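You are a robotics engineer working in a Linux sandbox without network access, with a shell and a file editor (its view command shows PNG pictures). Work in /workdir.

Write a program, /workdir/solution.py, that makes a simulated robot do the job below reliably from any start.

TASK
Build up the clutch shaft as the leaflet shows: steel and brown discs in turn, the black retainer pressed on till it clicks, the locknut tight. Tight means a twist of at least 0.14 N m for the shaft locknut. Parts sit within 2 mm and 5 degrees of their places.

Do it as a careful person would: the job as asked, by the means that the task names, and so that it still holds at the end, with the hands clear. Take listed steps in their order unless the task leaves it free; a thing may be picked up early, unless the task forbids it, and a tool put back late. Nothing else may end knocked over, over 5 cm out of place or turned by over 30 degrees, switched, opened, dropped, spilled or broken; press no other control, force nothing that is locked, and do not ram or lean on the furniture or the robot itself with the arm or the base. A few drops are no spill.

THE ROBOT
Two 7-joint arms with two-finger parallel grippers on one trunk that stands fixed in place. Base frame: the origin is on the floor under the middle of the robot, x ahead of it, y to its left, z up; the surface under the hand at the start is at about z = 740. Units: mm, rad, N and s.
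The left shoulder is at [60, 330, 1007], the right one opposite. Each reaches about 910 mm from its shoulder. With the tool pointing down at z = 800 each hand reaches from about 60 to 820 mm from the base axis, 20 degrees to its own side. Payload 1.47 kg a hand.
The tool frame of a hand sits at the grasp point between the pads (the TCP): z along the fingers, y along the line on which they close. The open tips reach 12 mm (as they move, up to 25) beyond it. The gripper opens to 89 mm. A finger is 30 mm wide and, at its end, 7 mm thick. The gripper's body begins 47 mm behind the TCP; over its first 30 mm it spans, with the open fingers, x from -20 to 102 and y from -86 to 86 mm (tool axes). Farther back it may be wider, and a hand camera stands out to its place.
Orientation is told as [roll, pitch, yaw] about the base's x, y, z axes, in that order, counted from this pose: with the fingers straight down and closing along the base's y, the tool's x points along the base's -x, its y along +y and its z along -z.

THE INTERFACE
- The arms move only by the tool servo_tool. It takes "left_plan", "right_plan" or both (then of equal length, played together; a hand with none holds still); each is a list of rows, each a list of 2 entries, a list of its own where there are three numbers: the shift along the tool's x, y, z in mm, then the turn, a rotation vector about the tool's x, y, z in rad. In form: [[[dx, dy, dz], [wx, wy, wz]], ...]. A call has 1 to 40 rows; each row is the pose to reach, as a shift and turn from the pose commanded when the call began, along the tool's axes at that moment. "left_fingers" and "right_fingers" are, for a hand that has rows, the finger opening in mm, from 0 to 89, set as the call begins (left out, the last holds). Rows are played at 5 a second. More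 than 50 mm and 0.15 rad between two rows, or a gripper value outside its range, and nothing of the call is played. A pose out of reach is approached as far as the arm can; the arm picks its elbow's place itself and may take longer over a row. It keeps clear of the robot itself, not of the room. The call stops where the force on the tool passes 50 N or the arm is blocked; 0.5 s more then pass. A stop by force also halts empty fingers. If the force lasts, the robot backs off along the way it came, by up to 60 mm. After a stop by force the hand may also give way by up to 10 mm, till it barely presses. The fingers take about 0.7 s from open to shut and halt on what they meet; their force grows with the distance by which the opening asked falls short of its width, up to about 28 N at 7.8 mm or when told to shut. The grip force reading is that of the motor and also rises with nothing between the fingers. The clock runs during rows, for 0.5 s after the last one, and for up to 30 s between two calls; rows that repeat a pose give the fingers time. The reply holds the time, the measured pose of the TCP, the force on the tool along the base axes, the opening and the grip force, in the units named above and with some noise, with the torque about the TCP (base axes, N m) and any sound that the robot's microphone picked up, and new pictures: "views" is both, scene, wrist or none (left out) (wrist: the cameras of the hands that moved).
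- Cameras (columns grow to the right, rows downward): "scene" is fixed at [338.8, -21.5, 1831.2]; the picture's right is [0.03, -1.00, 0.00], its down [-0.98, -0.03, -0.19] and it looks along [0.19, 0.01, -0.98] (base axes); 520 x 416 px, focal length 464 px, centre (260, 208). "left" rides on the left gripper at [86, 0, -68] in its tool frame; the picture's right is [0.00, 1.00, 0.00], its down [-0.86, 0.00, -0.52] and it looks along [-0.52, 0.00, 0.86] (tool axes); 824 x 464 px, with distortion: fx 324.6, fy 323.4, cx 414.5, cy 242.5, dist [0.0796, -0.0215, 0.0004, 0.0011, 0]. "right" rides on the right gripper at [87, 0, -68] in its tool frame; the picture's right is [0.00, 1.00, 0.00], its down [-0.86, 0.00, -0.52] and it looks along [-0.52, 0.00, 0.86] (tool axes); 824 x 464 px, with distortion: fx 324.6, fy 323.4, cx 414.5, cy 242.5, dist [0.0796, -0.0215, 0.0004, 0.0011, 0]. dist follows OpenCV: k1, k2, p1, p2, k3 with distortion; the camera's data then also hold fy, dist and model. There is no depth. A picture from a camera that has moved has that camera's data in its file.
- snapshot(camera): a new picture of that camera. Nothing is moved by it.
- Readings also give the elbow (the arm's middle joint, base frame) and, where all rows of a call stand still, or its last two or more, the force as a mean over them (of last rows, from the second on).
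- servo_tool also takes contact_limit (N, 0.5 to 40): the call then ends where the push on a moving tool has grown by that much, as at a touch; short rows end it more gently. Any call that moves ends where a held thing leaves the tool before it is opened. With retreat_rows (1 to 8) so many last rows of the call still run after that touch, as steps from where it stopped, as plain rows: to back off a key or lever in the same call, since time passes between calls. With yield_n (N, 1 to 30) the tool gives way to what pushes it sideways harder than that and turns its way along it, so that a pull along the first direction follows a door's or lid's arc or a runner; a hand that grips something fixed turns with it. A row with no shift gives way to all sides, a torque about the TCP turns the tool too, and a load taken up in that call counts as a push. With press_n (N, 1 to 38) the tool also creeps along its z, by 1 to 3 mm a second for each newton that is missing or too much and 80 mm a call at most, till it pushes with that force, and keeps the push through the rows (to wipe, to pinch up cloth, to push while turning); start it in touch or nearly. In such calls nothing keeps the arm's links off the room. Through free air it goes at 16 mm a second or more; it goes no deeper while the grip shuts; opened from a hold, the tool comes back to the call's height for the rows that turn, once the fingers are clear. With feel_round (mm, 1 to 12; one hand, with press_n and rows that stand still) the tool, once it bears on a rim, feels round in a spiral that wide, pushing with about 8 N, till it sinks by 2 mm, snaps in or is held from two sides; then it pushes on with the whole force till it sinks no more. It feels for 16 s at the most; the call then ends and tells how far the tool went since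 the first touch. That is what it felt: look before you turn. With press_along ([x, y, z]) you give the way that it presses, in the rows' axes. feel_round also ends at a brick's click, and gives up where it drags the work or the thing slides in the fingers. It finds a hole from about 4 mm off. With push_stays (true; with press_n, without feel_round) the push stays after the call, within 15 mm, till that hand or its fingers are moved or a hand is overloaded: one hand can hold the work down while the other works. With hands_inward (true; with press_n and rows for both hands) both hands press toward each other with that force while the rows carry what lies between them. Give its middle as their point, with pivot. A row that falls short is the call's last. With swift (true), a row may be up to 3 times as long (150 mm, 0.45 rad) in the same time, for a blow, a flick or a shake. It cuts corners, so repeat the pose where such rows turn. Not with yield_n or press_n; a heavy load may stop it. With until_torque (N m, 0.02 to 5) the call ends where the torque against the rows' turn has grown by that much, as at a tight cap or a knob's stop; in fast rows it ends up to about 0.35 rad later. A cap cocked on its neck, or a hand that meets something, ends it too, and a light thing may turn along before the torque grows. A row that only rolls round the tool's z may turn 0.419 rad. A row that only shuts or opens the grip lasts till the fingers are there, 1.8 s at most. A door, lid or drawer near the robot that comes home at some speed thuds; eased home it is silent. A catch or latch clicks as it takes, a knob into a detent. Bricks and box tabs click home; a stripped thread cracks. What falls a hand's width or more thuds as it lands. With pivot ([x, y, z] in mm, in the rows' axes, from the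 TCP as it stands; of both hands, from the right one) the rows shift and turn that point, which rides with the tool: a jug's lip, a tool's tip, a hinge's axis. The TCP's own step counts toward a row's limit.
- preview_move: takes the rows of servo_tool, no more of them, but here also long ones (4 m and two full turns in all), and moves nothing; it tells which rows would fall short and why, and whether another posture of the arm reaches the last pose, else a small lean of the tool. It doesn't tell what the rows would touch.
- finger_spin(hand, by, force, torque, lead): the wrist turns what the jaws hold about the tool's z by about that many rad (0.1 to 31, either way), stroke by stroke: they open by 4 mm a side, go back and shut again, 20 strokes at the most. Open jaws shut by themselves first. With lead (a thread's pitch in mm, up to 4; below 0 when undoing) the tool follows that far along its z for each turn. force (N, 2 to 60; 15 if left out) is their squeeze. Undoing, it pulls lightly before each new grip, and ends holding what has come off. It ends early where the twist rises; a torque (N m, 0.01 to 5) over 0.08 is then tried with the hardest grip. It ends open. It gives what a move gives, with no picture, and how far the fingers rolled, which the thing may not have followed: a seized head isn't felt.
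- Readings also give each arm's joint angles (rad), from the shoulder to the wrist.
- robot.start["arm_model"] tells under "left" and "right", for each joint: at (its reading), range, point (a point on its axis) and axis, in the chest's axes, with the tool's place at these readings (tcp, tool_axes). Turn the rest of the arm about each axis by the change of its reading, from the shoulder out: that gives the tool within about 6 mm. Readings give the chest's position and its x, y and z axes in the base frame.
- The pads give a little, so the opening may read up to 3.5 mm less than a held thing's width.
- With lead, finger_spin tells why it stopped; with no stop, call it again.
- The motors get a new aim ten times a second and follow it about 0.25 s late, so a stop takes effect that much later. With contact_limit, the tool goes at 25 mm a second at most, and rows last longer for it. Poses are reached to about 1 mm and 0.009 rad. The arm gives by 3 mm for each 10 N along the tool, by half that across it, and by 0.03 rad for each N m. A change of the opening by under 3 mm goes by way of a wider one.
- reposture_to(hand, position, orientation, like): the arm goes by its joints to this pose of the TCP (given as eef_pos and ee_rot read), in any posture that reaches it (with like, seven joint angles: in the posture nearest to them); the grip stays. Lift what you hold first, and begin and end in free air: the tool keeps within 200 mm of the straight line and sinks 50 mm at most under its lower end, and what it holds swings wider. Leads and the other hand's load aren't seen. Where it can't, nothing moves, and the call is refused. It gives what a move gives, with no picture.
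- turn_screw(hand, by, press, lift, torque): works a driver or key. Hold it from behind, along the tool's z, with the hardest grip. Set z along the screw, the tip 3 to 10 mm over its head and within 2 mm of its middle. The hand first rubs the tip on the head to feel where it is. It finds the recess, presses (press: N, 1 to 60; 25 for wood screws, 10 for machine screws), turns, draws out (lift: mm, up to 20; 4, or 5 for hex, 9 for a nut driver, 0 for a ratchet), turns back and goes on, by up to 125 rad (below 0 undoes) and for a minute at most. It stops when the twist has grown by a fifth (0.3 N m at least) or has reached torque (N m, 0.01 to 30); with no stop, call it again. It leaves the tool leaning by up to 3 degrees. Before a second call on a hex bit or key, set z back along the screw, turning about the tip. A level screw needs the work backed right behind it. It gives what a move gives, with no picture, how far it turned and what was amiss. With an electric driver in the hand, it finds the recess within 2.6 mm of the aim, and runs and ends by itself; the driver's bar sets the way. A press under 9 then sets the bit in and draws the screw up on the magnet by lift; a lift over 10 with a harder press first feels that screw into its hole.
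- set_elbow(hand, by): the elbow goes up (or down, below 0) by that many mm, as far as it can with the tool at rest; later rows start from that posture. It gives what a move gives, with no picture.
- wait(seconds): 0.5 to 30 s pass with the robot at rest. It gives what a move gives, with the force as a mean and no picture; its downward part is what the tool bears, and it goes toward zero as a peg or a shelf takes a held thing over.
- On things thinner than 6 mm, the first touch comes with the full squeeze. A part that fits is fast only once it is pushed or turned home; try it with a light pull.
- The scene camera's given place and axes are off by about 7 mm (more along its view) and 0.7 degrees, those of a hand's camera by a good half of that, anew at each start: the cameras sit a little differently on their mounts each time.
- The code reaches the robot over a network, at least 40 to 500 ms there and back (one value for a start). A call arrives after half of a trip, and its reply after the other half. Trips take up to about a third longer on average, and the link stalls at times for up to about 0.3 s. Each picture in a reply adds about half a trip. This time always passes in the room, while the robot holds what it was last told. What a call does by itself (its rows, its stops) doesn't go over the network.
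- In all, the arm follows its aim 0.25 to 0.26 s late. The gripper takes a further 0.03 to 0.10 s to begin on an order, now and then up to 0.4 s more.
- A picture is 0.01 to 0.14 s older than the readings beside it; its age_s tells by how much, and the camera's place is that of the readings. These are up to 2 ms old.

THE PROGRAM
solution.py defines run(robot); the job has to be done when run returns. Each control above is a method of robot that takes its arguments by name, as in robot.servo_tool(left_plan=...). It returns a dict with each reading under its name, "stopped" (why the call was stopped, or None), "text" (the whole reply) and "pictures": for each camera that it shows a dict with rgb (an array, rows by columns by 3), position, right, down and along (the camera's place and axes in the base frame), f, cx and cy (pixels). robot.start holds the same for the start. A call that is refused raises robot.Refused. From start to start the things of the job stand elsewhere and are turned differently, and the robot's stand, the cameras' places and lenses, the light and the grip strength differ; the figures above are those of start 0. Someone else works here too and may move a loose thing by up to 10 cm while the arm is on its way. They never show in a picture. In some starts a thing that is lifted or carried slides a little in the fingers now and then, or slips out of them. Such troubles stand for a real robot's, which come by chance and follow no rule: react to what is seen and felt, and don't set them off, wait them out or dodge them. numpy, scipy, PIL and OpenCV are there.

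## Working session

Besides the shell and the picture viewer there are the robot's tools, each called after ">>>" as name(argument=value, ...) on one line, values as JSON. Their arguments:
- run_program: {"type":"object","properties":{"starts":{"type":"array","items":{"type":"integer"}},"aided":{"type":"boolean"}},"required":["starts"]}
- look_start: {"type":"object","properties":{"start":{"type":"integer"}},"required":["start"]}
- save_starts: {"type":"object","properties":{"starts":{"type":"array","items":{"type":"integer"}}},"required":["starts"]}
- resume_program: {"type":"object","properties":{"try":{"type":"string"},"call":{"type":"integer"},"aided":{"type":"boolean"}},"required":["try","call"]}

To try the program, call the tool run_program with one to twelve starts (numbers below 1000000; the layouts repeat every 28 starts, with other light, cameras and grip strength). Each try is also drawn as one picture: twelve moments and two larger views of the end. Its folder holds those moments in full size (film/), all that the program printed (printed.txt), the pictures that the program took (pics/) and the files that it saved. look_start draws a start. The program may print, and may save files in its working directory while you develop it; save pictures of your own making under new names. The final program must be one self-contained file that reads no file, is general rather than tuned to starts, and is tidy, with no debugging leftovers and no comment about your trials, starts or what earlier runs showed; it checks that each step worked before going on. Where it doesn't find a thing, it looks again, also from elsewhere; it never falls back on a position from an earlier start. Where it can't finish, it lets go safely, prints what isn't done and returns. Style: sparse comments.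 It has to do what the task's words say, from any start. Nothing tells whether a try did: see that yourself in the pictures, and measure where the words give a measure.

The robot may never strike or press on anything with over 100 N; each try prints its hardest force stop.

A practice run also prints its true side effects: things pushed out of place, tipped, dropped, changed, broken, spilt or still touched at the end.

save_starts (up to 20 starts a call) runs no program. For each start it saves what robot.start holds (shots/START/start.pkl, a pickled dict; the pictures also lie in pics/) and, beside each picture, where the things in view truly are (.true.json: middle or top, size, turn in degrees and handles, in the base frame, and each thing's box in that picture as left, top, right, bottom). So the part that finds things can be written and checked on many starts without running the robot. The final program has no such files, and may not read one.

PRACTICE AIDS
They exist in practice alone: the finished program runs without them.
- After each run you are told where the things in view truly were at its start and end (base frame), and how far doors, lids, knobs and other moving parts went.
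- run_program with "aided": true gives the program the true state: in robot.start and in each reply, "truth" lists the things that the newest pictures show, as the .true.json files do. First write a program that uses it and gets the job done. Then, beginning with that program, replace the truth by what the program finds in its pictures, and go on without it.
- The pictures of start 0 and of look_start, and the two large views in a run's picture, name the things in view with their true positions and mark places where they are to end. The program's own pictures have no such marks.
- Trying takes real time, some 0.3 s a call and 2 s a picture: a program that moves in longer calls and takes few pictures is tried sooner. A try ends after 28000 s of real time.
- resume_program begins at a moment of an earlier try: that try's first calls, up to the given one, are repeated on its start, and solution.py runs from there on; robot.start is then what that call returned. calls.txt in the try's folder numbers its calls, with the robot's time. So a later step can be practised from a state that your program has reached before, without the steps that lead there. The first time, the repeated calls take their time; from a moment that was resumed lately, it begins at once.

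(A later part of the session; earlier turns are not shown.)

```bash
cd /workdir/dev; cat p1_motion.py p2_camera.py
```

```text
"""Builds up the clutch shaft. Units: mm, rad, N. Poses are 4 x 4 matrices in the base frame."""
from collections import namedtuple
from contextlib import suppress
from functools import cache, cached_property
from itertools import combinations, product

import cv2
import numpy as np
from scipy.optimize import least_squares, linear_sum_assignment
from scipy.spatial.transform import Rotation

PI = np.pi
UP = np.array([0.0, 0.0, 1.0])
TOOL_DOWN = np.diag([-1.0, 1.0, -1.0])
SIDE = {"left": 1, "right": -1}
LEVELS = TABLE_Z, BOARD_Z, PEG_Z = 740.0, 752.0, 761.0
WRIST = 247.0


class Trouble(Exception):
    """A step that cannot be finished."""


class Mishap(Exception):
    """An attempt that went wrong and can be made again."""


# ---------------------------------------------------------------- geometry

def unit(v):
    v = np.asarray(v, float)
    return v / np.maximum(np.linalg.norm(v, axis=-1, keepdims=True), 1e-9)


def turn(vector):
    return cv2.Rodrigues(np.array(vector, float))[0]


def turn_vector(R):
    return Rotation.from_matrix(R).as_rotvec()


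def about_z(angle):
    return turn([0, 0, angle])


def frame(p=(0, 0, 0), R=np.eye(3)):
    T = np.eye(4)
    T[:3, :3], T[:3, 3] = R, p
    return T


def inverse(T):
    return frame(-T[:3, :3].T @ T[:3, 3], T[:3, :3].T)


def apply(T, points):
    return np.asarray(points, float) @ T[:3, :3].T + T[:3, 3]


def shifted(T, by):
    return frame(T[:3, 3] + by, T[:3, :3])


def distance(A, B):
    return np.linalg.norm(A[:3, 3] - B[:3, 3])


def angle_between(a, b):
    return np.arccos(np.clip(unit(a) @ unit(b), -1, 1))


def swing(a, b):
    """The shortest turn vector that takes direction a to b."""
    axis = np.cross(a, b)
    return (unit(axis) if np.linalg.norm(axis) > 1e-8 else np.array([1.0, 0, 0])) * angle_between(a, b)


def wrap(angle, period=2 * PI):
    return (angle + period / 2) % period - period / 2


def heading(T):
    flat = turn(-swing(UP, T[:3, 2])) @ T[:3, :3]
    return np.arctan2(flat[1, 0], flat[0, 0])


def tool_pose(p, yaw=0.0, lean=0.0):
    """Fingers down, turned by yaw, the tips leaning away from the hand camera."""
    return frame(p, about_z(yaw) @ turn([0, -lean, 0]) @ TOOL_DOWN)


def tip_reach(opening):
    """How far the finger tips stand beyond the TCP."""
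    return np.sqrt(55.0 ** 2 - ((opening - 18.6) / 2) ** 2) - 29.8


# ---------------------------------------------------------------- arms

class Arm:
    def __init__(self, robot, name):
        self.robot, self.name, self.side = robot, name, SIDE[name]
        self.reading = robot.start
        self.shoulder = np.array(robot.start["chest position"]) + robot.start["arm_model"][name]["point"][0]
        self.mount_error, self.camera_offset, self.pictures, self.grey = np.zeros(6), np.zeros(3), 0, 0.0
        self.heard = ""
        self.resync()

    def read(self, key):
        return self.reading[f"{self.name}_{key}"]

    @property
    def opening(self):
        return self.read("grip_width")

    @property
    def twist(self):
        return abs(self.read("joint angles")[2])

    @property
    def force(self):
        return np.array(self.reading.get(f"{self.name}_mean force", self.read("contact_force")))

    def measured(self):
        return frame(self.read("eef_pos"), Rotation.from_euler("xyz", self.read("ee_rot")).as_matrix() @ TOOL_DOWN)

    def resync(self):
        self.aim, self.samples = self.measured(), 1

    def call(self, control, **arguments):
        try:
            self.reading = getattr(self.robot, control)(**arguments)
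        except self.robot.Refused as refusal:
            raise Mishap(f"a move was refused ({refusal})") from None
        self.heard += str(self.reading.get("heard", ""))
        return self.reading

    def bearing(self, p):
        return np.arctan2(*(np.asarray(p)[:2] - self.shoulder[:2])[::-1])

    def split(self, T, near=PI):
        """Lean, yaw and roll of a tool pose. The roll runs from one end of the last joint (0) to the other (2 pi)."""
        lean = swing(-UP, T[:3, 2])
        flat = turn(-lean) @ T[:3, :3] @ TOOL_DOWN
        bearing = self.bearing(T[:3, 3] - WRIST * T[:3, 2])
        roll = near + wrap(self.side * (np.arctan2(flat[1, 0], flat[0, 0]) - bearing) - near)
        return lean, bearing + self.side * roll, roll

    def path(self, stops, step=45.0, angle=0.13):
        poses, A, roll = [], self.aim, self.read("joint angles")[6] + PI
        lean_a, yaw_a, roll = self.split(A, roll)
        for B in stops:
            small = np.linalg.norm(turn_vector(A[:3, :3].T @ B[:3, :3])) < 0.2 and distance(A, B) < 100
            lean_b, yaw_b, roll = self.split(B, roll if small else PI)
            swept = np.hypot(np.linalg.norm(lean_b - lean_a), yaw_b - yaw_a)
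            count = int(max(1, np.ceil(distance(A, B) / step), np.ceil(swept / angle)))
            for s in np.arange(1, count + 1) / count:
                R = turn(lean_a + s * (lean_b - lean_a)) @ about_z(yaw_a + s * (yaw_b - yaw_a)) @ TOOL_DOWN
                poses.append(frame(A[:3, 3] + s * (B[:3, 3] - A[:3, 3]), R))
            A, lean_a, yaw_a = B, lean_b, yaw_b
        return poses

    def rows(self, poses):
        rows, last = [], np.zeros(3)
        for T in poses:
            step = inverse(self.aim) @ T
            w = turn_vector(step[:3, :3])
            last = min((w, w - 2 * PI * unit(w)), key=lambda v: np.linalg.norm(v - last))
            rows.append([step[:3, 3].tolist(), last.tolist()])
        return rows

    def slack(self, poses):
        """How much farther the arm could stretch, by the lengths of its links."""
        z = poses[..., :3, 2]
        wrist = poses[..., :3, 3] - WRIST * z - self.shoulder
        along = (wrist * z).sum(-1)
        return 645 - np.hypot(along, np.linalg.norm(wrist - along[..., None] * z, axis=-1) - 76)

    def strain(self, poses):
        """0 for a comfortable pose, more towards the ends of the reach and of the last joint, 100 beyond them."""
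        x, z, slack = poses[..., :3, 0], poses[..., :3, 2], self.slack(poses)
        flat = x - (z - UP) * (x[..., 2] / np.minimum(z[..., 2] - 1, -0.01))[..., None]
        wrist = poses[..., :3, 3] - WRIST * z - self.shoulder
        roll = self.side * (np.arctan2(-flat[..., 1], -flat[..., 0]) - np.arctan2(wrist[..., 1], wrist[..., 0]))
        margin = abs(wrap(roll))
        return (np.maximum(0, 25 - slack) / 20 + 1.5 * np.maximum(0, 1.1 - margin) + 0.1 * (wrap(roll) < 0)
                + np.maximum(0, 260 - np.hypot(wrist[..., 0], wrist[..., 1])) / 50 + 100 * ((slack < 3) | (margin < 0.3)))

    def can_follow(self, stops):
        poses = self.path(stops, step=400, angle=0.7)
        try:
            reply = self.robot.preview_move(**{f"{self.name}_plan": self.rows(poses)})
        except self.robot.Refused:
            return False
        return "fall short" not in reply["text"]

    def move(self, *stops, step=45.0, rest=0, fingers=None, **options):
        """Goes through the stops on straight lines; tells whether it got to the last."""
        poses = self.path(stops or [self.aim], step=step)
        poses += poses[-1:] * rest
        if fingers is not None:
            options[f"{self.name}_fingers"] = float(np.clip(fingers, 0, 89))
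        while poses:
            count = min(len(poses), 40)
            if np.linalg.norm(self.rows(poses[:count])[-1][1]) > 2.8:
                count = min(count, 20)
            batch, poses = poses[:count], poses[count:]
            self.call("servo_tool", **{f"{self.name}_plan": self.rows(batch)}, **options)
            if not self.track([self.aim] + batch):
                return False
        return True

    def track(self, poses):
        """Keeps the estimate of the commanded pose, which single readings give only roughly."""
        now, goal = self.measured(), poses[-1]
        if self.reading["stopped"]:
            line = np.concatenate([np.linspace(a[:3, 3], b[:3, 3], 40) for a, b in zip(poses, poses[1:])])
            gaps = np.linalg.norm(line - now[:3, 3], axis=1)
            if gaps.min() < 2.5 and np.allclose(poses[0][:3, :3], goal[:3, :3], atol=0.02):
                self.aim = frame(line[gaps.argmin()], goal[:3, :3])
            else:
                self.resync()
            return False
        error = turn_vector(now[:3, :3] @ goal[:3, :3].T)
        free = np.linalg.norm(self.force) < 3.5
        if free and (distance(now, goal) > 4 or np.linalg.norm(error) > 0.04):
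            self.resync()
            return False
        self.aim = goal
        if free:
            self.samples = min(self.samples + 1, 7)
            self.aim = frame(goal[:3, 3] + (now[:3, 3] - goal[:3, 3]) / self.samples,
                             turn(error / self.samples) @ goal[:3, :3])
        return True

    def nudge(self, goal, within=(0.3, 0.3, 2)):
        """A fine move. The joints stick and then jump, so it can take several tries."""
        R = goal[:3, :3] @ self.measured()[:3, :3].T @ self.aim[:3, :3]
        for attempt in range(6):
            error = (goal - self.measured())[:3, 3]
            if np.linalg.norm(error / within) < 1 and (attempt or np.allclose(R, self.aim[:3, :3], atol=0.008)):
                return
            self.move(frame(self.aim[:3, 3] + 0.7 * error, R), rest=1)

    def reposture(self, T):
        """Goes to a pose by the joints, ending with the elbow straight above the line of the arm."""
        joints = self.read("joint angles")
        like = [-self.side * self.bearing(T[:3, 3] - WRIST * T[:3, 2]), 0, 0, joints[3], 0, joints[5], self.split(T)[2] - PI]
        try:
            self.call("reposture_to", hand=self.name, position=T[:3, 3].tolist(), like=[float(q) for q in like],
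                      orientation=Rotation.from_matrix(T[:3, :3] @ TOOL_DOWN).as_euler("xyz").tolist())
        except Mishap:
            return False
        self.resync()
        return True

    def grip(self, opening):
        self.move(rest=3, fingers=opening)

    def look(self):
        """A picture, placed so that it agrees with the arm's own readings."""
        picture = self.robot.snapshot(camera=self.name)["pictures"][self.name]
        self.pictures += 1
        gap = np.subtract(self.read("eef_pos"), View(picture, 0, self.mount_error).tool[:3, 3])
        self.camera_offset += (gap - self.camera_offset) / min(self.pictures, 4)
        return View(picture, self.opening, self.mount_error, self.camera_offset, self.grey)


# ---------------------------------------------------------------- cameras

class View:
    """One picture of a hand camera, with the pose of the tool that took it."""

    MOUNT = frame([86.5, 0, -68.35], turn([0, -0.5438, 0]) @ about_z(PI / 2))

    def __init__(self, picture, opening, mount_error, offset=0.0, grey=0.0):
        self.rgb, self.opening, self.grey = np.ascontiguousarray(picture["rgb"]), opening, grey
        self.K = np.array([[picture["f"], 0, picture["cx"]],
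                           [0, picture.get("fy", picture["f"]), picture["cy"]], [0, 0, 1]], float)
        self.dist = np.array(picture.get("dist", np.zeros(5)), float)
        axes = np.array([picture["right"], picture["down"], picture["along"]]).T
        self.given = frame(np.add(picture["position"], offset), Rotation.from_matrix(axes).as_matrix())
        self.tool = self.given @ inverse(self.MOUNT)
        self.fields = {}
        self.remount(mount_error)

    def remount(self, error):
        self.pose = self.given @ frame(error[:3], turn(error[3:]))
        self.eye, self.axes = self.pose[:3, 3], self.pose[:3, :3]

    def project(self, points):
        q = (np.asarray(points, float) - self.eye) @ self.axes
        depth = np.maximum(q[..., 2], 1e-3)
        x, y = np.clip(q[..., 0] / depth, -1.8, 1.8), np.clip(q[..., 1] / depth, -1.3, 1.3)
        k1, k2, p1, p2, k3 = self.dist
        r = x * x + y * y
        g = 1 + r * (k1 + r * (k2 + r * k3))
        u = x * g + 2 * p1 * x * y + p2 * (r + 2 * x * x)
        v = y * g + p1 * (r + 2 * y * y) + 2 * p2 * x * y
        return np.stack([self.K[0, 0] * u + self.K[0, 2], self.K[1, 1] * v + self.K[1, 2]], -1)

    def normalised(self, pixels):
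        flat = cv2.undistortPointsIter(np.asarray(pixels, float).reshape(-1, 1, 2), self.K, self.dist,
                                       None, None, (cv2.TERM_CRITERIA_COUNT, 15, 0)).reshape(-1, 2)
        return np.c_[flat, np.ones(len(flat))]

    def on_level(self, pixels, z):
        rays = self.normalised(pixels) @ self.axes.T
        return self.eye + rays * ((z - self.eye[2]) / np.minimum(rays[:, 2], -1e-3))[:, None]

    def sample(self, image, pixels):
        shape = pixels.shape[:-1]
        flat = pixels.reshape(-1, 2).astype(np.float32)
        grid = np.resize(flat, (-(-len(flat) // 1024), 1024, 2))
        values = cv2.remap(image, grid, None, cv2.INTER_LINEAR)
        return values.reshape(-1, *image.shape[2:])[:len(flat)].reshape(shape + image.shape[2:])

    def scale(self, point):
        """Pixels for each mm at a point."""
        return self.K[0, 0] / max((point - self.eye) @ self.axes[:, 2], 30)

    def gradient(self, blur):
        """Slopes along x and y of the brightness and of the warmth of the colour."""
        red, green, blue = np.log(self.rgb.astype(np.float32) + 25).transpose(2, 0, 1)
        layers = [cv2.GaussianBlur(layer, (0, 0), blur * wider)
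                  for layer, wider in (((red + green + blue) / 3, 1), ((red - blue) * 0.8, 1.2))]
        return np.dstack([cv2.Scharr(layer, -1, *order, scale=blur / 25) for layer in layers for order in ((1, 0), (0, 1))])

    def edge_field(self, blur):
        """Edges as vectors of their doubled angle, about 1 long whatever their contrast."""
        slopes = self.gradient(max(blur, 0.8))
        x, y = slopes[..., ::2], slopes[..., 1::2]
        energy = (slopes ** 2).sum(2)
        norm = 0.7 * (energy + cv2.GaussianBlur(energy, (0, 0), 2.5 + 1.4 * blur) + 0.009 ** 2)
        field = np.dstack([(x * x - y * y).sum(2), 2 * (x * y).sum(2)]) * (self.clear / norm)[..., None]
        return cv2.GaussianBlur(field, (0, 0), np.clip(blur, 0.4, 2.5))

    def stored(self, make, blur, pixels):
        """Samples a field that is kept as 16-bit integers, to save memory."""
        if (make.__name__, blur) not in self.fields:
            self.fields[make.__name__, blur] = np.round(make(blur) * 1e4).astype(np.int16)
        return self.sample(self.fields[make.__name__, blur], pixels) * np.float32(1e-4)

    def slopes(self, blur, pixels):
        return self.stored(self.gradient, 0.8 * 1.35 ** min(round(np.log(max(blur, 0.8) / 0.8) / 0.3), 7), pixels)

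    def edges(self, blur, pixels):
        return self.stored(self.edge_field, round(2 * blur) / 2 if blur < 2 else min(round(blur), 6), pixels)

    def colours(self, pixels):
        """Logarithms of green, and of red and blue over green, against the grey of the table."""
        red, green, blue = np.moveaxis(np.log(self.sample(self.rgb, pixels) + 8.0), -1, 0)
        return np.stack([green, red - green, blue - green], -1) - self.grey

    @cached_property
    def features(self):
        sift = cv2.SIFT_create(2500, contrastThreshold=0.01, enable_precise_upscale=True)
        keys, codes = sift.detectAndCompute(cv2.cvtColor(self.rgb, cv2.COLOR_RGB2GRAY),
                                            cv2.erode(self.clear, np.ones((15, 15))))
        if not keys:
            return [], []
        return self.normalised([key.pt for key in keys]), np.sqrt(codes / codes.sum(1, keepdims=True))

    @cached_property
    def clear(self):
        """1 where the fingers are not in the way."""
        mask = np.zeros(self.rgb.shape[:2], np.uint8)
        mask[5:-3, 3:-3] = 1
        half, tip = self.opening / 2, tip_reach(self.opening)
        finger = [(half, tip), (half + 7, tip), (half, tip - 50), (half + 17, tip - 45)]
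        link = [(half + 4, tip - 36), (half + 20, tip - 38), (half + 26, tip - 50), (half + 4, -60), (55, -60)]
        for side, (section, width) in product((-1, 1), ((finger, 15), (link, 13))):
            corners = [(x, side * y, z) for x in (-width, width) for y, z in section]
            hull = cv2.convexHull(np.round(self.project(apply(self.tool, corners))).astype(np.int32))
            cv2.fillConvexPoly(mask, hull, 0)
            cv2.polylines(mask, [hull], True, 0, 3)
        return mask


def match_views(views):
    """Features seen in two pictures: the numbers of the two views, the two rays, and a weight."""
    seen = [(n, *view.features) for n, view in enumerate(views) if len(view.features[0]) > 10]
    rows = [np.zeros((0, 9))]
    for (a, rays_a, codes_a), (b, rays_b, codes_b) in combinations(seen, 2):
        likeness = codes_a @ codes_b.T
        best, gaps = likeness.argmax(1), np.sqrt(np.maximum(2 + 2 * np.partition(-likeness, 1)[:, :2], 0))
        good = (gaps[:, 0] < 0.75 * gaps[:, 1]) & (likeness.argmax(0)[best] == np.arange(len(best)))
        if good.sum() > 4 and np.linalg.norm(views[a].eye - views[b].eye) > 15:
            rows.append(np.c_[np.tile([a, b, (1 + good.sum() / 40) ** -0.5], (good.sum(), 1)),
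                              rays_a[good], rays_b[best[good]]])
    rows = np.concatenate(rows)
    return rows[:, 0].astype(int), rows[:, 1].astype(int), rows[:, 3:6], rows[:, 6:], rows[:, 2]


def calibrate(views):
    """Finds how the camera really sits on its hand. Returns that, and the matched features as points in space."""
    a, b, rays_a, rays_b, weight = match_views(views)
    given, scale = np.array([view.given for view in views]), np.array([4, 4, 4, 0.006, 0.006, 0.006])

    def meet(error):
        poses = given @ frame(error[:3], turn(error[3:]))
        p, q = (np.einsum("nij,nj->ni", poses[k, :3, :3], unit(rays)) for k, rays in ((a, rays_a), (b, rays_b)))
        base, normal = poses[b, :3, 3] - poses[a, :3, 3], np.cross(p, q)
        spread = np.linalg.norm(np.c_[np.cross(base, p), np.cross(base, q)], axis=1)
        reach = (np.cross(base, q) * normal).sum(1) / np.maximum((normal ** 2).sum(1), 1e-9)
        gap = views[0].K[0, 0] * (base * normal).sum(1) / spread
        return gap, poses[a, :3, 3] + p * reach[:, None], np.linalg.norm(normal, axis=1) * np.sign(reach)

    def misses(error):
        gap, points, parallax = meet(error)
        return np.r_[gap, (points[:, 2] - BOARD_Z) * parallax / 2]

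    def cost(error):
        return weights @ np.log1p((misses(error) / 0.4) ** 2) + 0.2 * ((error / scale) ** 2).sum()

    def solve(error):
        for softness in (2.0, 0.8, 0.4):
            for _ in range(6):
                miss = misses(error)
                J = np.stack([(misses(error + 0.01 * e) - miss) / 0.01 for e in np.diag(scale)], 1)
                w = weights / (softness ** 2 + miss ** 2)
                pull = J.T @ (w * miss) + 0.2 * error / scale
                error = error - scale * np.linalg.solve(J.T @ (J * w[:, None]) + 0.2 * np.eye(6), pull)
        return error

    gap, points, parallax = meet(np.zeros(6))
    usable = (abs(gap) < 15) & (parallax > 0) & (points[:, 2] > TABLE_Z - 50)
    if usable.sum() < 40:
        raise Mishap("a hand camera sees too little to be calibrated")
    weights = np.r_[usable * weight, 0 * weight]
    error = min(map(solve, np.r_[np.zeros((1, 6)), np.diag(scale), -np.diag(scale)]), key=cost)
    # The features on the board then fix the height.
    gap, points, parallax = meet(error)
    weights = np.r_[usable * weight, ((abs(gap) < 0.8) & (parallax > 0.15) & (abs(points[:, 2] - BOARD_Z) < 5)) * weight]
    error = solve(error)
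    for view in views:
        view.remount(error)
    gap, points, parallax = meet(error)
    return error, points[(abs(gap) < 0.8) & (parallax > 0.15)]
```

```bash
cd /workdir/dev; sed -n 1,420p p7_job.py
```

```text
# ---------------------------------------------------------------- the job

RIM_Z, HUB_Z, SHAFT_Z = BOARD_Z + 69, BOARD_Z + 71, BOARD_Z + 118
LOWEST_TCP = SHAFT_Z - 46
DISCS = (STEEL, BROWN, BACKING)

# Heights over the board: of a part's foot on its seat, and of its foot once it is past all that could catch it.
Step = namedtuple("Step", "shape seat entered", defaults=[None])
STEPS = [Step(PISTON, 30, 60), Step(SPRING, 41, 50.5), Step(RETAINER, 55, 61.5), Step(HUB, 42, 54),
         Step(STEEL, 41), Step(BROWN, 43.8), Step(STEEL, 46.6), Step(BROWN, 49.4), Step(STEEL, 52.2), Step(BROWN, 55),
         Step(BACKING, 58), Step(WASHER, 71, 80), Step(PINION, 74, 80), Step(BEARING, 90, 94), Step(NUT, 101, 113)]

# Place (for the left hand), yaw and lean of the tool.
SURVEY = [((400, 300, 1030), 0.3, -0.15), ((450, 110, 1020), 0.15, 0), ((590, 60, 1000), 1.1, 0),
          ((660, 140, 990), 0.05, 0), ((720, 200, 1000), 0.3, 0.45), ((670, 380, 990), 0.5, 0),
          ((560, 230, 1010), 1.9, 0), ((500, 280, 1020), 3.1, 0)]
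ANY_YAW = np.arange(0, 2 * PI, PI / 6)
NUT_TORQUE, SPLINE_PLAY, ATTEMPTS = 0.25, 0.1, 24


def home(arm):
    return tool_pose([330, arm.side * 450, 1020], arm.side * 1.0)


def raised(arm, T, z):
    """The pose lifted to a height, and drawn towards the shoulder as far as the reach asks."""
    if T[2, 3] >= z:
        return T
    T, inward = shifted(T, (z - T[2, 3]) * UP), -about_z(arm.bearing(T[:3, 3]))[:, 0]
    return next((P for P in (shifted(T, by * inward) for by in range(0, 150, 5)) if arm.slack(P) > 12), T)


class Load:
    """A part in a hand; its pose is in the tool's frame."""

    def __init__(self, plan, part, pose):
        self.arm, self.width, self.shape, self.origin, self.pose = plan.arm, plan.hold.width, part.shape, part.place, pose

    @property
    def points(self):
        return apply(self.pose, solid(self.shape))

    @property
    def held(self):
        return -4.5 < self.arm.opening - self.width < 4

    @property
    def foot(self):
        return (self.arm.measured() @ self.pose)[2, 3] - self.shape.height / 2


class Job:
    def __init__(self, robot):
        self.arms = [Arm(robot, name) for name in SIDE]
        self.arm, self.load, self.basket, self.hub, self.leaflet = self.arms[0], None, None, None, None
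        self.ground, self.loose, self.todo = Terrain(), [], list(STEPS)
        self.lost_at, self.unseen, self.misses = None, [], 0
        self.dice = np.random.default_rng(1)

    # ------------------------------------------------------------ getting about

    def terrain(self, without=None):
        terrain = Terrain(self.ground.heights)
        for part in self.loose:
            if part is not without:
                terrain.add(apply(part.pose, solid(part.shape)))
        return terrain

    def use(self, arm):
        if arm is not self.arm:
            self.park(self.arm)
            self.arm = arm

    def park(self, arm):
        if not self.travel(arm, home(arm)):
            self.straighten(arm)
            if not arm.reposture(home(arm)):
                raise Trouble(f"the {arm.name} hand finds no way back")

    def routes(self, arm, goal):
        yield [goal]
        way = (goal - arm.aim)[:3, 3] * [1, 1, 0]
        if goal[2, 3] > arm.aim[2, 3]:
            yield [shifted(goal, -unit(way) * min(80, np.linalg.norm(way))), goal]
        for z in (850, 900, 940, 1000):
            yield [raised(arm, arm.aim, z), raised(arm, goal, z), goal]
        for yaw in (1.0, 2.5):
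            middle = tool_pose([450, arm.side * 250, 1020], arm.side * yaw)
            yield [raised(arm, backed(arm.aim, 30), 950), middle, raised(arm, backed(goal, 30), 950), goal]

    def straighten(self, arm):
        """Undoes the twist that builds up in the shoulder, high over everything."""
        above = raised(arm, arm.aim, 920)
        high = raised(arm, shifted(above, [min(0, self.basket[0, 3] + 120 - above[0, 3]), 0, 0]), 980)
        arm.move(above, high, step=30)
        if arm.aim[2, 3] > 915 or arm.aim[2, 3] > 830 and not self.over_shaft(arm):
            arm.reposture(high)
        self.check_load()

    def travel(self, arm, goal, opening=None, then=()):
        """Takes the first route that is clear and in reach; tells whether the hand got there."""
        terrain, load = self.terrain(), self.load if self.load and self.load.arm is arm else None
        if arm.twist > 0.9 and np.linalg.norm((goal - arm.aim)[:3] * [100, 100, 100, 1]) > 40:
            self.straighten(arm)
        for stops in self.routes(arm, goal):
            poses = [arm.aim] + arm.path(stops, step=12)
            room = np.min([terrain.clearance(poses, width, load and load.points)
                           for width in (arm.opening, opening or arm.opening)], axis=0)
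            if room.min() > min(20, room[0] - 2, room[-1] - 2) and arm.can_follow(stops + list(then)):
                arrived = arm.move(*stops, step=30 if load else 45, rest=1, fingers=opening)
                self.check_load()
                if arm.reading["stopped"]:
                    raise Mishap(f"the {arm.name} hand was stopped on its way")
                return arrived
        log("   no route", arm.name, goal[:3, 3], arm.split(goal))  #D
        return False

    def check_load(self):
        load = self.load
        if load and not load.held:
            way = (load.origin - load.arm.aim[:3, 3]) * [1, 1, 0]
            self.load, self.lost_at = None, load.arm.aim[:3, 3] + unit(way) * min(100, 0.6 * np.linalg.norm(way))
            load.arm.move(shifted(load.arm.aim, 3 * UP), rest=3, fingers=load.width + 7)
            raise Mishap(f"the {load.shape.name} slipped from the fingers")

    # ------------------------------------------------------------ looking

    def survey(self):
        for attempt in range(3):
            try:
                return self.map_table(attempt)
            except Mishap as mishap:
                print(f"Looking again: {mishap}.")
        raise Trouble("the work place could not be made out")

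    def map_table(self, scatter):
        views, cloud = [], []
        for arm in self.arms:
            arm.reposture(home(arm))
        for arm in self.arms:
            own = []
            for (x, y, z), yaw, lean in SURVEY:
                x, y, z = [x, y, z] + scatter * self.dice.uniform([-25, -20, 0], [0, 20, 15])
                arm.move(tool_pose([x, arm.side * y, z], arm.side * yaw, lean), rest=1, fingers=89)
                own.append(arm.look())
            arm.move(home(arm))
            arm.mount_error, points = calibrate(own)
            arm.grey = table_colour(own)
            for view in own:
                view.grey = arm.grey
            views, cloud = views + own, cloud + [points]
            log("calibrated", arm.name, arm.mount_error)  #D
        basket, cloud = find_basket(views), np.concatenate(cloud)
        if basket is None or basket.match < 0.3:
            raise Mishap("the clutch basket was not found")
        self.basket = frame([*basket.place[:2], BOARD_Z + BASKET.height / 2], about_z(heading(basket.pose)))
        board = find_board(self.basket, views)
        self.hub = frame([*basket.place[:2], HUB_Z - HUB.height / 2])
        self.leaflet, self.loose = find_leaflet(cloud, views, board), []
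        self.loose = self.find([step.shape for step in self.todo], views, self.whole_area())
        self.ground = fixed_terrain(board, self.basket, self.leaflet, clutter_in(cloud, board, self.loose))
        for part in self.loose:
            if part.shape in PEGGED and part.place[2] > PEG_Z - 3:
                self.ground.add_round(part.place, part.shape.rings[0, 1] - 6, PEG_Z + 1)
        compare(BASKET, self.basket, "survey", basket.match)  #D

    def whole_area(self):
        return grid(np.arange(250, 960, 2.0), self.basket[1, 3] + np.arange(-500, 500, 2.0), BOARD_Z + 3)

    def assembly(self):
        """What hides things near the shaft: the basket and the parts on it."""
        return [(BASKET.rings, self.basket)] + [(step.shape.rings, self.seats(step)[0])
                                                for step in STEPS[:-len(self.todo)] if step.seat + step.shape.height > 64]

    def find(self, shapes, views, area, levels=LEVELS):
        """Looks for parts, but not where others lie or where a close look has twice shown nothing."""
        mirages = [a for a, b in combinations(self.unseen, 2) if distance(a.pose, b.pose) < 8 and a.doubtful]
        known = [part for part in self.loose if part.shape in shapes or not part.doubtful]
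        known += [Sighting(BASKET, self.basket, [])] * (levels is LEVELS)
        found = find_parts(shapes, views, area, known + mirages, self.leaflet, levels, self.assembly())
        for part in found: compare(part.shape, part.pose, "found", part.match)  #D
        return found

    def look_at(self, arm, place, terrain, earlier=(), axis=UP, distances=(185, 230, 290), chance=0.0):
        """A picture of a place, taken well apart from the earlier ones; None if there is no way to one."""
        self.use(arm)
        poses, rays, costs = viewpoints(arm, place, terrain, distances)
        costs += 1.5 * (1 - abs(rays @ axis)) + chance * self.dice.random(len(costs))
        costs += 0.15 * (1 - poses[:, :3, 0] @ arm.aim[:3, 0])
        for view in earlier:
            costs += 4 * np.maximum(0, 0.65 - np.arccos(np.clip(rays @ unit(view.eye - place), -1, 1)))
        for k in np.argsort(costs)[:8]:
            if self.travel(arm, poses[k], 89):
                return arm.look()
        return None

    def nearest_arm(self, place):
        return min(self.arms, key=lambda arm: np.linalg.norm(arm.shoulder - place) - 60 * (arm is self.arm))

    def pictures(self, arm, spots, distances, chance):
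        views = []
        for spot in spots:
            view = self.look_at(arm, spot, self.terrain(), views[-4:], distances=distances, chance=chance)
            views += [view] if view else []
        return views

    def search_around(self, shape, place):
        """Looks for a part that is not where it was."""
        spots = [np.r_[place[:2] + offset, BOARD_Z] for offset in ((0, 0), (0, 0), (70, 60), (70, -60), (-70, 0))]
        views, steps = self.pictures(self.nearest_arm(place), spots, (270, 320), 0.5), np.arange(-170, 170, 2.0)
        found = views and self.find([shape], views, grid(place[0] + steps, place[1] + steps, BOARD_Z + 3))
        if all(part.doubtful for part in found) and self.round_shaft(place, 170):
            found += self.search_basket(shape)
        self.loose += sorted(found, key=lambda part: part.match)[-1:]
        return bool(found)

    def search_basket(self, shape):
        """Looks for a part that has fallen onto the basket or against it."""
        middle, steps = self.basket[:3, 3], np.arange(-110, 110, 2.0)
        views, found = self.pictures(self.arm, [middle - 20 * UP] * 5, (210, 250), 0.5), []
        top = max([RIM_Z] + [BOARD_Z + step.seat + step.shape.height for step in STEPS[:-len(self.todo)]])
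        for levels in ((BOARD_Z, BOARD_Z + 12), (BOARD_Z + 26,), (RIM_Z - 8, RIM_Z + 2), (top, top + 10)):
            found += views and self.find([shape], views, grid(middle[0] + steps, middle[1] + steps, levels[0] + 10), levels)
        return [part for part in found if part.match > 0.3 * shape.crispness
                and (not self.round_shaft(part.place, 4) or part.lowest > top + 2)
                and self.ground.sunk(apply(part.pose, shape.skin)) < 0.3]

    def search_shaft(self, step):
        """Looks for a part that hangs round the shaft, above its seat and within reach of the fingers."""
        shape, seat, blockers = step.shape, self.seats(step)[0], self.assembly()
        highest = HUB_Z + 8 if shape in DISCS else SHAFT_Z + shape.height / 2 + 3
        views = self.pictures(self.arm, [np.r_[seat[:2, 3], (RIM_Z + highest) / 2]] * 3, (185, 230), 0.5)
        poses = [frame([*seat[:2, 3], z], R) for z in np.arange(seat[2, 3], highest, 3) for R in attitudes(45)]
        steps = np.arange(-8, 9, 2.0)
        part = views and best_of(shape, poses, views, grid(steps, steps).reshape(-1, 3), 5, blockers)
        if part: compare(shape, part.pose, "shaft", part.match)  #D
        hangs = (part and part.match > 0.3 * shape.crispness and self.round_shaft(part.place)
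                 and part.place[2] > seat[2, 3] + 3 and apply(part.pose, shape.hull)[:, 2].max() > RIM_Z + 2)
        self.loose += [part] if hangs else []
        return bool(hangs)

    def search_everywhere(self, shape):
        views = []
        for arm in sorted(self.arms, key=lambda arm: arm is not self.arm):
            spots = [np.array([x, self.basket[1, 3] + arm.side * y, BOARD_Z]) for x, y in product((420, 610, 800), (70, 230, 390))]
            views += self.pictures(arm, spots, (270, 320), 1.5)
        self.loose = []
        self.loose = self.find([step.shape for step in self.todo], views, self.whole_area())
        if not any(part.shape is shape and not part.doubtful for part in self.loose):
            self.loose = [part for part in self.loose if part.shape is not shape]
            self.loose += self.find([shape], views, self.whole_area())

    def study(self, arm, part, chance):
        """Sees a part from close by. Returns the new sighting, if the part is still there, and the pictures."""
        views, shape, blockers = [], part.shape, self.assembly()
        for _ in range(2):
            view = self.look_at(arm, part.place, self.terrain(part), views, part.pose[:3, 2], chance=chance)
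            views += [view] if view else []
        self.loose.remove(part)
        levels = LEVELS if part.lowest < PEG_Z + 4 else (part.lowest,)
        seen = views and search_at(shape, part.place, views, levels, within=14, tries=4, blockers=blockers)
        again = views and polish(shape, part.pose, views, blockers)
        if again and colour_fits(shape, again.pose, views, blockers) and (not seen or merit(again) > merit(seen)):
            seen = again
        if seen: compare(shape, seen.pose, "close", seen.match)  #D
        if not seen or seen.match < 0.36 * shape.crispness or not rests(seen, levels):
            self.unseen.append(part)
            return None, views
        self.loose = [other for other in self.loose if not (other.doubtful and overlap(other, seen))]
        self.loose.append(settled(seen, views, blockers))
        return self.loose[-1], views

    # ------------------------------------------------------------ picking up

    def seats(self, step):
        """The poses that a part may have on its seat."""
        first = heading(self.hub) if step.shape is BROWN else heading(self.basket) - PI / 2
        count = step.shape.order or (12 if step.seat + step.shape.height > 70 else 4)
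        place = [*self.basket[:2, 3], BOARD_Z + step.seat + step.shape.height / 2]
        return np.array([frame(place, about_z(first + 2 * PI * k / count)) for k in range(count)])

    def seat_poses(self, step, grasp):
        """The tool's poses for each grasp at each seat. Deep in the basket, the fingers need its slots."""
        if not step.shape.order:
            spin = np.zeros(grasp.shape) + np.eye(4)
            across = unit(grasp[..., :2, 1])
            spin[..., 0, :2], spin[..., 1, :2] = across[..., ::-1] * [1, -1], across
            grasp = spin @ grasp
        return self.seats(step) @ grasp[..., None, :, :]

    def seat_strain(self, arm, step, grasp):
        poses = self.seat_poses(step, grasp)
        return np.maximum(arm.strain(poses), arm.strain(frame((SHAFT_Z + 12 - BOARD_Z - step.seat) * UP) @ poses))

    def plans(self, part, step):
        """Ways to pick a part up, the best first. Those that cannot fit it serve to lay it down elsewhere."""
        terrain, holds = self.terrain(part), HOLDS[part.shape]
        plans = [plan for arm in self.arms for plan in plan_grasps(
            arm, part, holds[0], terrain, lambda arm, grasp: self.seat_strain(arm, step, grasp).min(-1))]
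        if not any(plan.cost < 3 for plan in plans):
            plans += [plan._replace(cost=plan.cost + 3) for arm, hold in product(self.arms, holds)
                      for plan in plan_grasps(arm, part, hold, terrain)]
        return sorted(plans, key=lambda plan: plan.cost)

    def fetch(self, step, chance):
        """Picks up the part for a step; tells whether it is held so that it can be fitted."""
        shape = step.shape
        if not any(part.shape is shape for part in self.loose):
            self.search_everywhere(shape)
        if not any(part.shape is shape for part in self.loose):
            self.lost_at, self.unseen = self.basket[:3, 3], []
            raise Mishap(f"the {shape.name} was not found")
        options = [(part, self.plans(part, step)) for part in self.loose if part.shape is shape]
        part, plans = min(options, key=lambda option: (option[0].lowest < PEG_Z + 4, option[1][0].cost if option[1] else 100))
        seen, views = self.study(plans[0].arm if plans else self.nearest_arm(part.place), part, chance)
        if not seen:
            self.lost_at = None if part.doubtful and not self.round_shaft(part.place) else part.place
            raise Mishap(f"the {shape.name} is not where it was")
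        plans = sorted(self.plans(seen, step), key=lambda plan: plan.cost + 0.5 * (plan.arm is not self.arm)
                       + chance * self.dice.random())
        tried = []
        for plan in plans * (self.misses < 3):
            pose = seen.pose @ plan.grasp
            if len(tried) < 10 and all(arm is not plan.arm or np.linalg.norm(R - pose[:3, :3]) > 0.15 for arm, R in tried):
                tried.append((plan.arm, pose[:3, :3]))
                self.use(plan.arm)
                log("  plan", plan.arm.name, round(plan.cost, 2), plan.fitting, plan.opening, inverse(plan.grasp)[:3, 2:].T.ravel())  #D
                if self.travel(plan.arm, backed(pose, 45), plan.opening, then=[pose]):
                    self.misses += 1
                    self.grasp(seen, plan, views)
                    self.misses = 0
                    return plan.fitting
        self.misses = 0
        if self.round_shaft(seen.place):
            self.loose.remove(seen)
            self.lost_at = seen.place
            if shape in DISCS:
                self.unhook(seen)
        else:
            self.drag(seen)
        raise Mishap(f"the {shape.name} could not be gripped where it lay")

    def drag(self, part):
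        """Slides a part to where there is more room or reach, with a corner of the shut fingers pressed on its middle."""
        terrain, bearing = self.terrain(part), self.nearest_arm(part.place).bearing(part.place)
        for _, move in sorted(drags(part, terrain, self.arms), key=lambda drag: drag[0] + 0.3 * self.dice.random())[:12]:
            choices = [[shifted(T, 25 * UP), T, shifted(T, move)] for T in drag_poses(part, move, terrain, bearing)]
            if self.upright(choices):
                break
        else:
            return
        arm, (_, start, _) = self.reach_any(choices, 2)
        log("  drag", move, arm.name, arm.split(start))  #D
        arm.move(shifted(start, 6 * UP), step=10)
        arm.move(shifted(start, -(2 * (part.place[2] - part.lowest) + 3) * UP), step=1.5, contact_limit=2.5)
        arm.move(shifted(arm.aim, move), step=4, press_n=3, press_along=(-arm.aim[2, :3]).tolist())
        arm.resync()
        arm.move(shifted(arm.aim, 40 * UP), step=10)
        self.loose[self.loose.index(part)] = Sighting(part.shape, shifted(part.pose, 0.85 * move), [])

    def grasp(self, part, plan, views):
        arm, shape, blockers = plan.arm, part.shape, self.assembly()
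        view = arm.look()
        pose = settled(Sighting(shape, snap(shape, shape.edges, part.pose, views + [view], (1.2, 0.8, 0.5), blockers),
                                views + [view], blockers), views + [view], blockers).pose
        match = Sighting(shape, pose, [view], blockers).match
        compare(shape, pose, "before", match)  #D
        hazy = match < 0.22 * shape.crispness
        if hazy and self.misses == 1:
            raise Mishap(f"the {shape.name} seems to have moved")
        goal = (part.pose if hazy else pose) @ plan.grasp
        arm.move(backed(goal, 22), step=20)
        # The tips advance as they shut. Beside a thin part that lies flat, they feel for the ground first.
        advance, thin = tip_reach(plan.hold.width) - tip_reach(plan.opening), shape.height < 4 and plan.room < 1.5
        if not arm.move(backed(goal, -(advance + 2.5) * thin), step=3, contact_limit=4):
            if apply(inverse(goal), arm.aim[:3, 3])[2] < -2.5:
                arm.move(backed(goal, 45), step=10)
                raise Mishap(f"the fingers met something on their way to the {shape.name}")
            arm.move(backed(arm.aim, advance + (-0.3 if thin else 0.6)))
        elif shape in DISCS and not thin:
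            arm.nudge(goal, (1.2, 1.2, 0.35))
        arm.grip(plan.hold.width - 13)
        offset = apply(inverse(arm.measured()), goal[:3, 3]) * [1, 0, 1]
        load = Load(plan, part, shifted(inverse(plan.grasp), offset))
        if not load.held:
            arm.grip(max(plan.opening, arm.opening + 5))
            arm.move(backed(goal, 45), step=10)
            raise Mishap(f"the {shape.name} was not gripped as meant")
        self.loose.remove(part)
        self.load = load
        clear = (shifted(arm.aim, (SHAFT_Z + 8 - part.lowest) * UP) if self.round_shaft(part.place)
                 else shifted(backed(arm.aim, 30), 20 * UP))
        arm.move(shifted(arm.aim, 12 * UP), clear, step=8)
        self.check_load()

    def see_load(self):
        """Finds how the part really sits in the fingers. Returns the picture."""
        load, view = self.load, self.load.arm.look()
        shape, axes, guess = load.shape, view.tool[:3, :3], view.tool @ load.pose
        fits = [Sighting(shape, snap(shape, shape.edges, guess, [view], (1.5, 1, 0.6, 0.4), prior=(
            guess, axes, [1.5, 0.8, 0.12, 0.02, 0.03, 0.03])), [view])]
        dump("hand", shape.name, load.pose, self.basket, self.hub, load.arm)  #D
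        poses = [frame(guess[:3, 3], turn(pitch * axes[:, 1]) @ guess[:3, :3]) for pitch in np.arange(-0.75, 0.8, 0.15)]
        shifts = grid(np.arange(-9, 9.1, 1.0), np.arange(-9, 9.1, 1.5)).reshape(-1, 3)[:, [0, 2, 1]] @ axes.T
        found, expected = support(shape, shape.rough, np.array(poses), [view], shape.grain, shifts)
        scores = (found - 0.2 * expected) / np.sqrt(expected + 30)
        for k in np.argsort(-scores.max(1))[:3]:
            start = shifted(poses[k], shifts[scores[k].argmax()])
            fits.append(polish(shape, start, [view], prior=(start, axes, [3, 0.8, 2, 0.02, 0.15, 0.1])))
        best = max(fits, key=lambda fit: merit(fit) * (1.2 if fit is fits[0] else 1))
        compare(shape, best.pose, f"in hand {fits.index(best)} {np.array([f.match for f in fits])} moved {(inverse(view.tool) @ best.pose - load.pose)[:3, 2:].T.ravel()}", best.match)  #D
        if best.match > 0.2 * shape.crispness:
            # One picture tells the distance poorly. It is believed only as far as the part may have slid straight out.
            pose = inverse(view.tool) @ best.pose
            ray, (aside, _, sunk) = pose[:3, 3] - apply(inverse(view.tool), view.eye), (pose - load.pose)[:3, 3]
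            slid = np.clip(sunk, 0, max(0, sunk - aside * ray[2] / ray[0]))
            load.pose = shifted(pose, ray / ray[2] * (slid - sunk))
        return view
```

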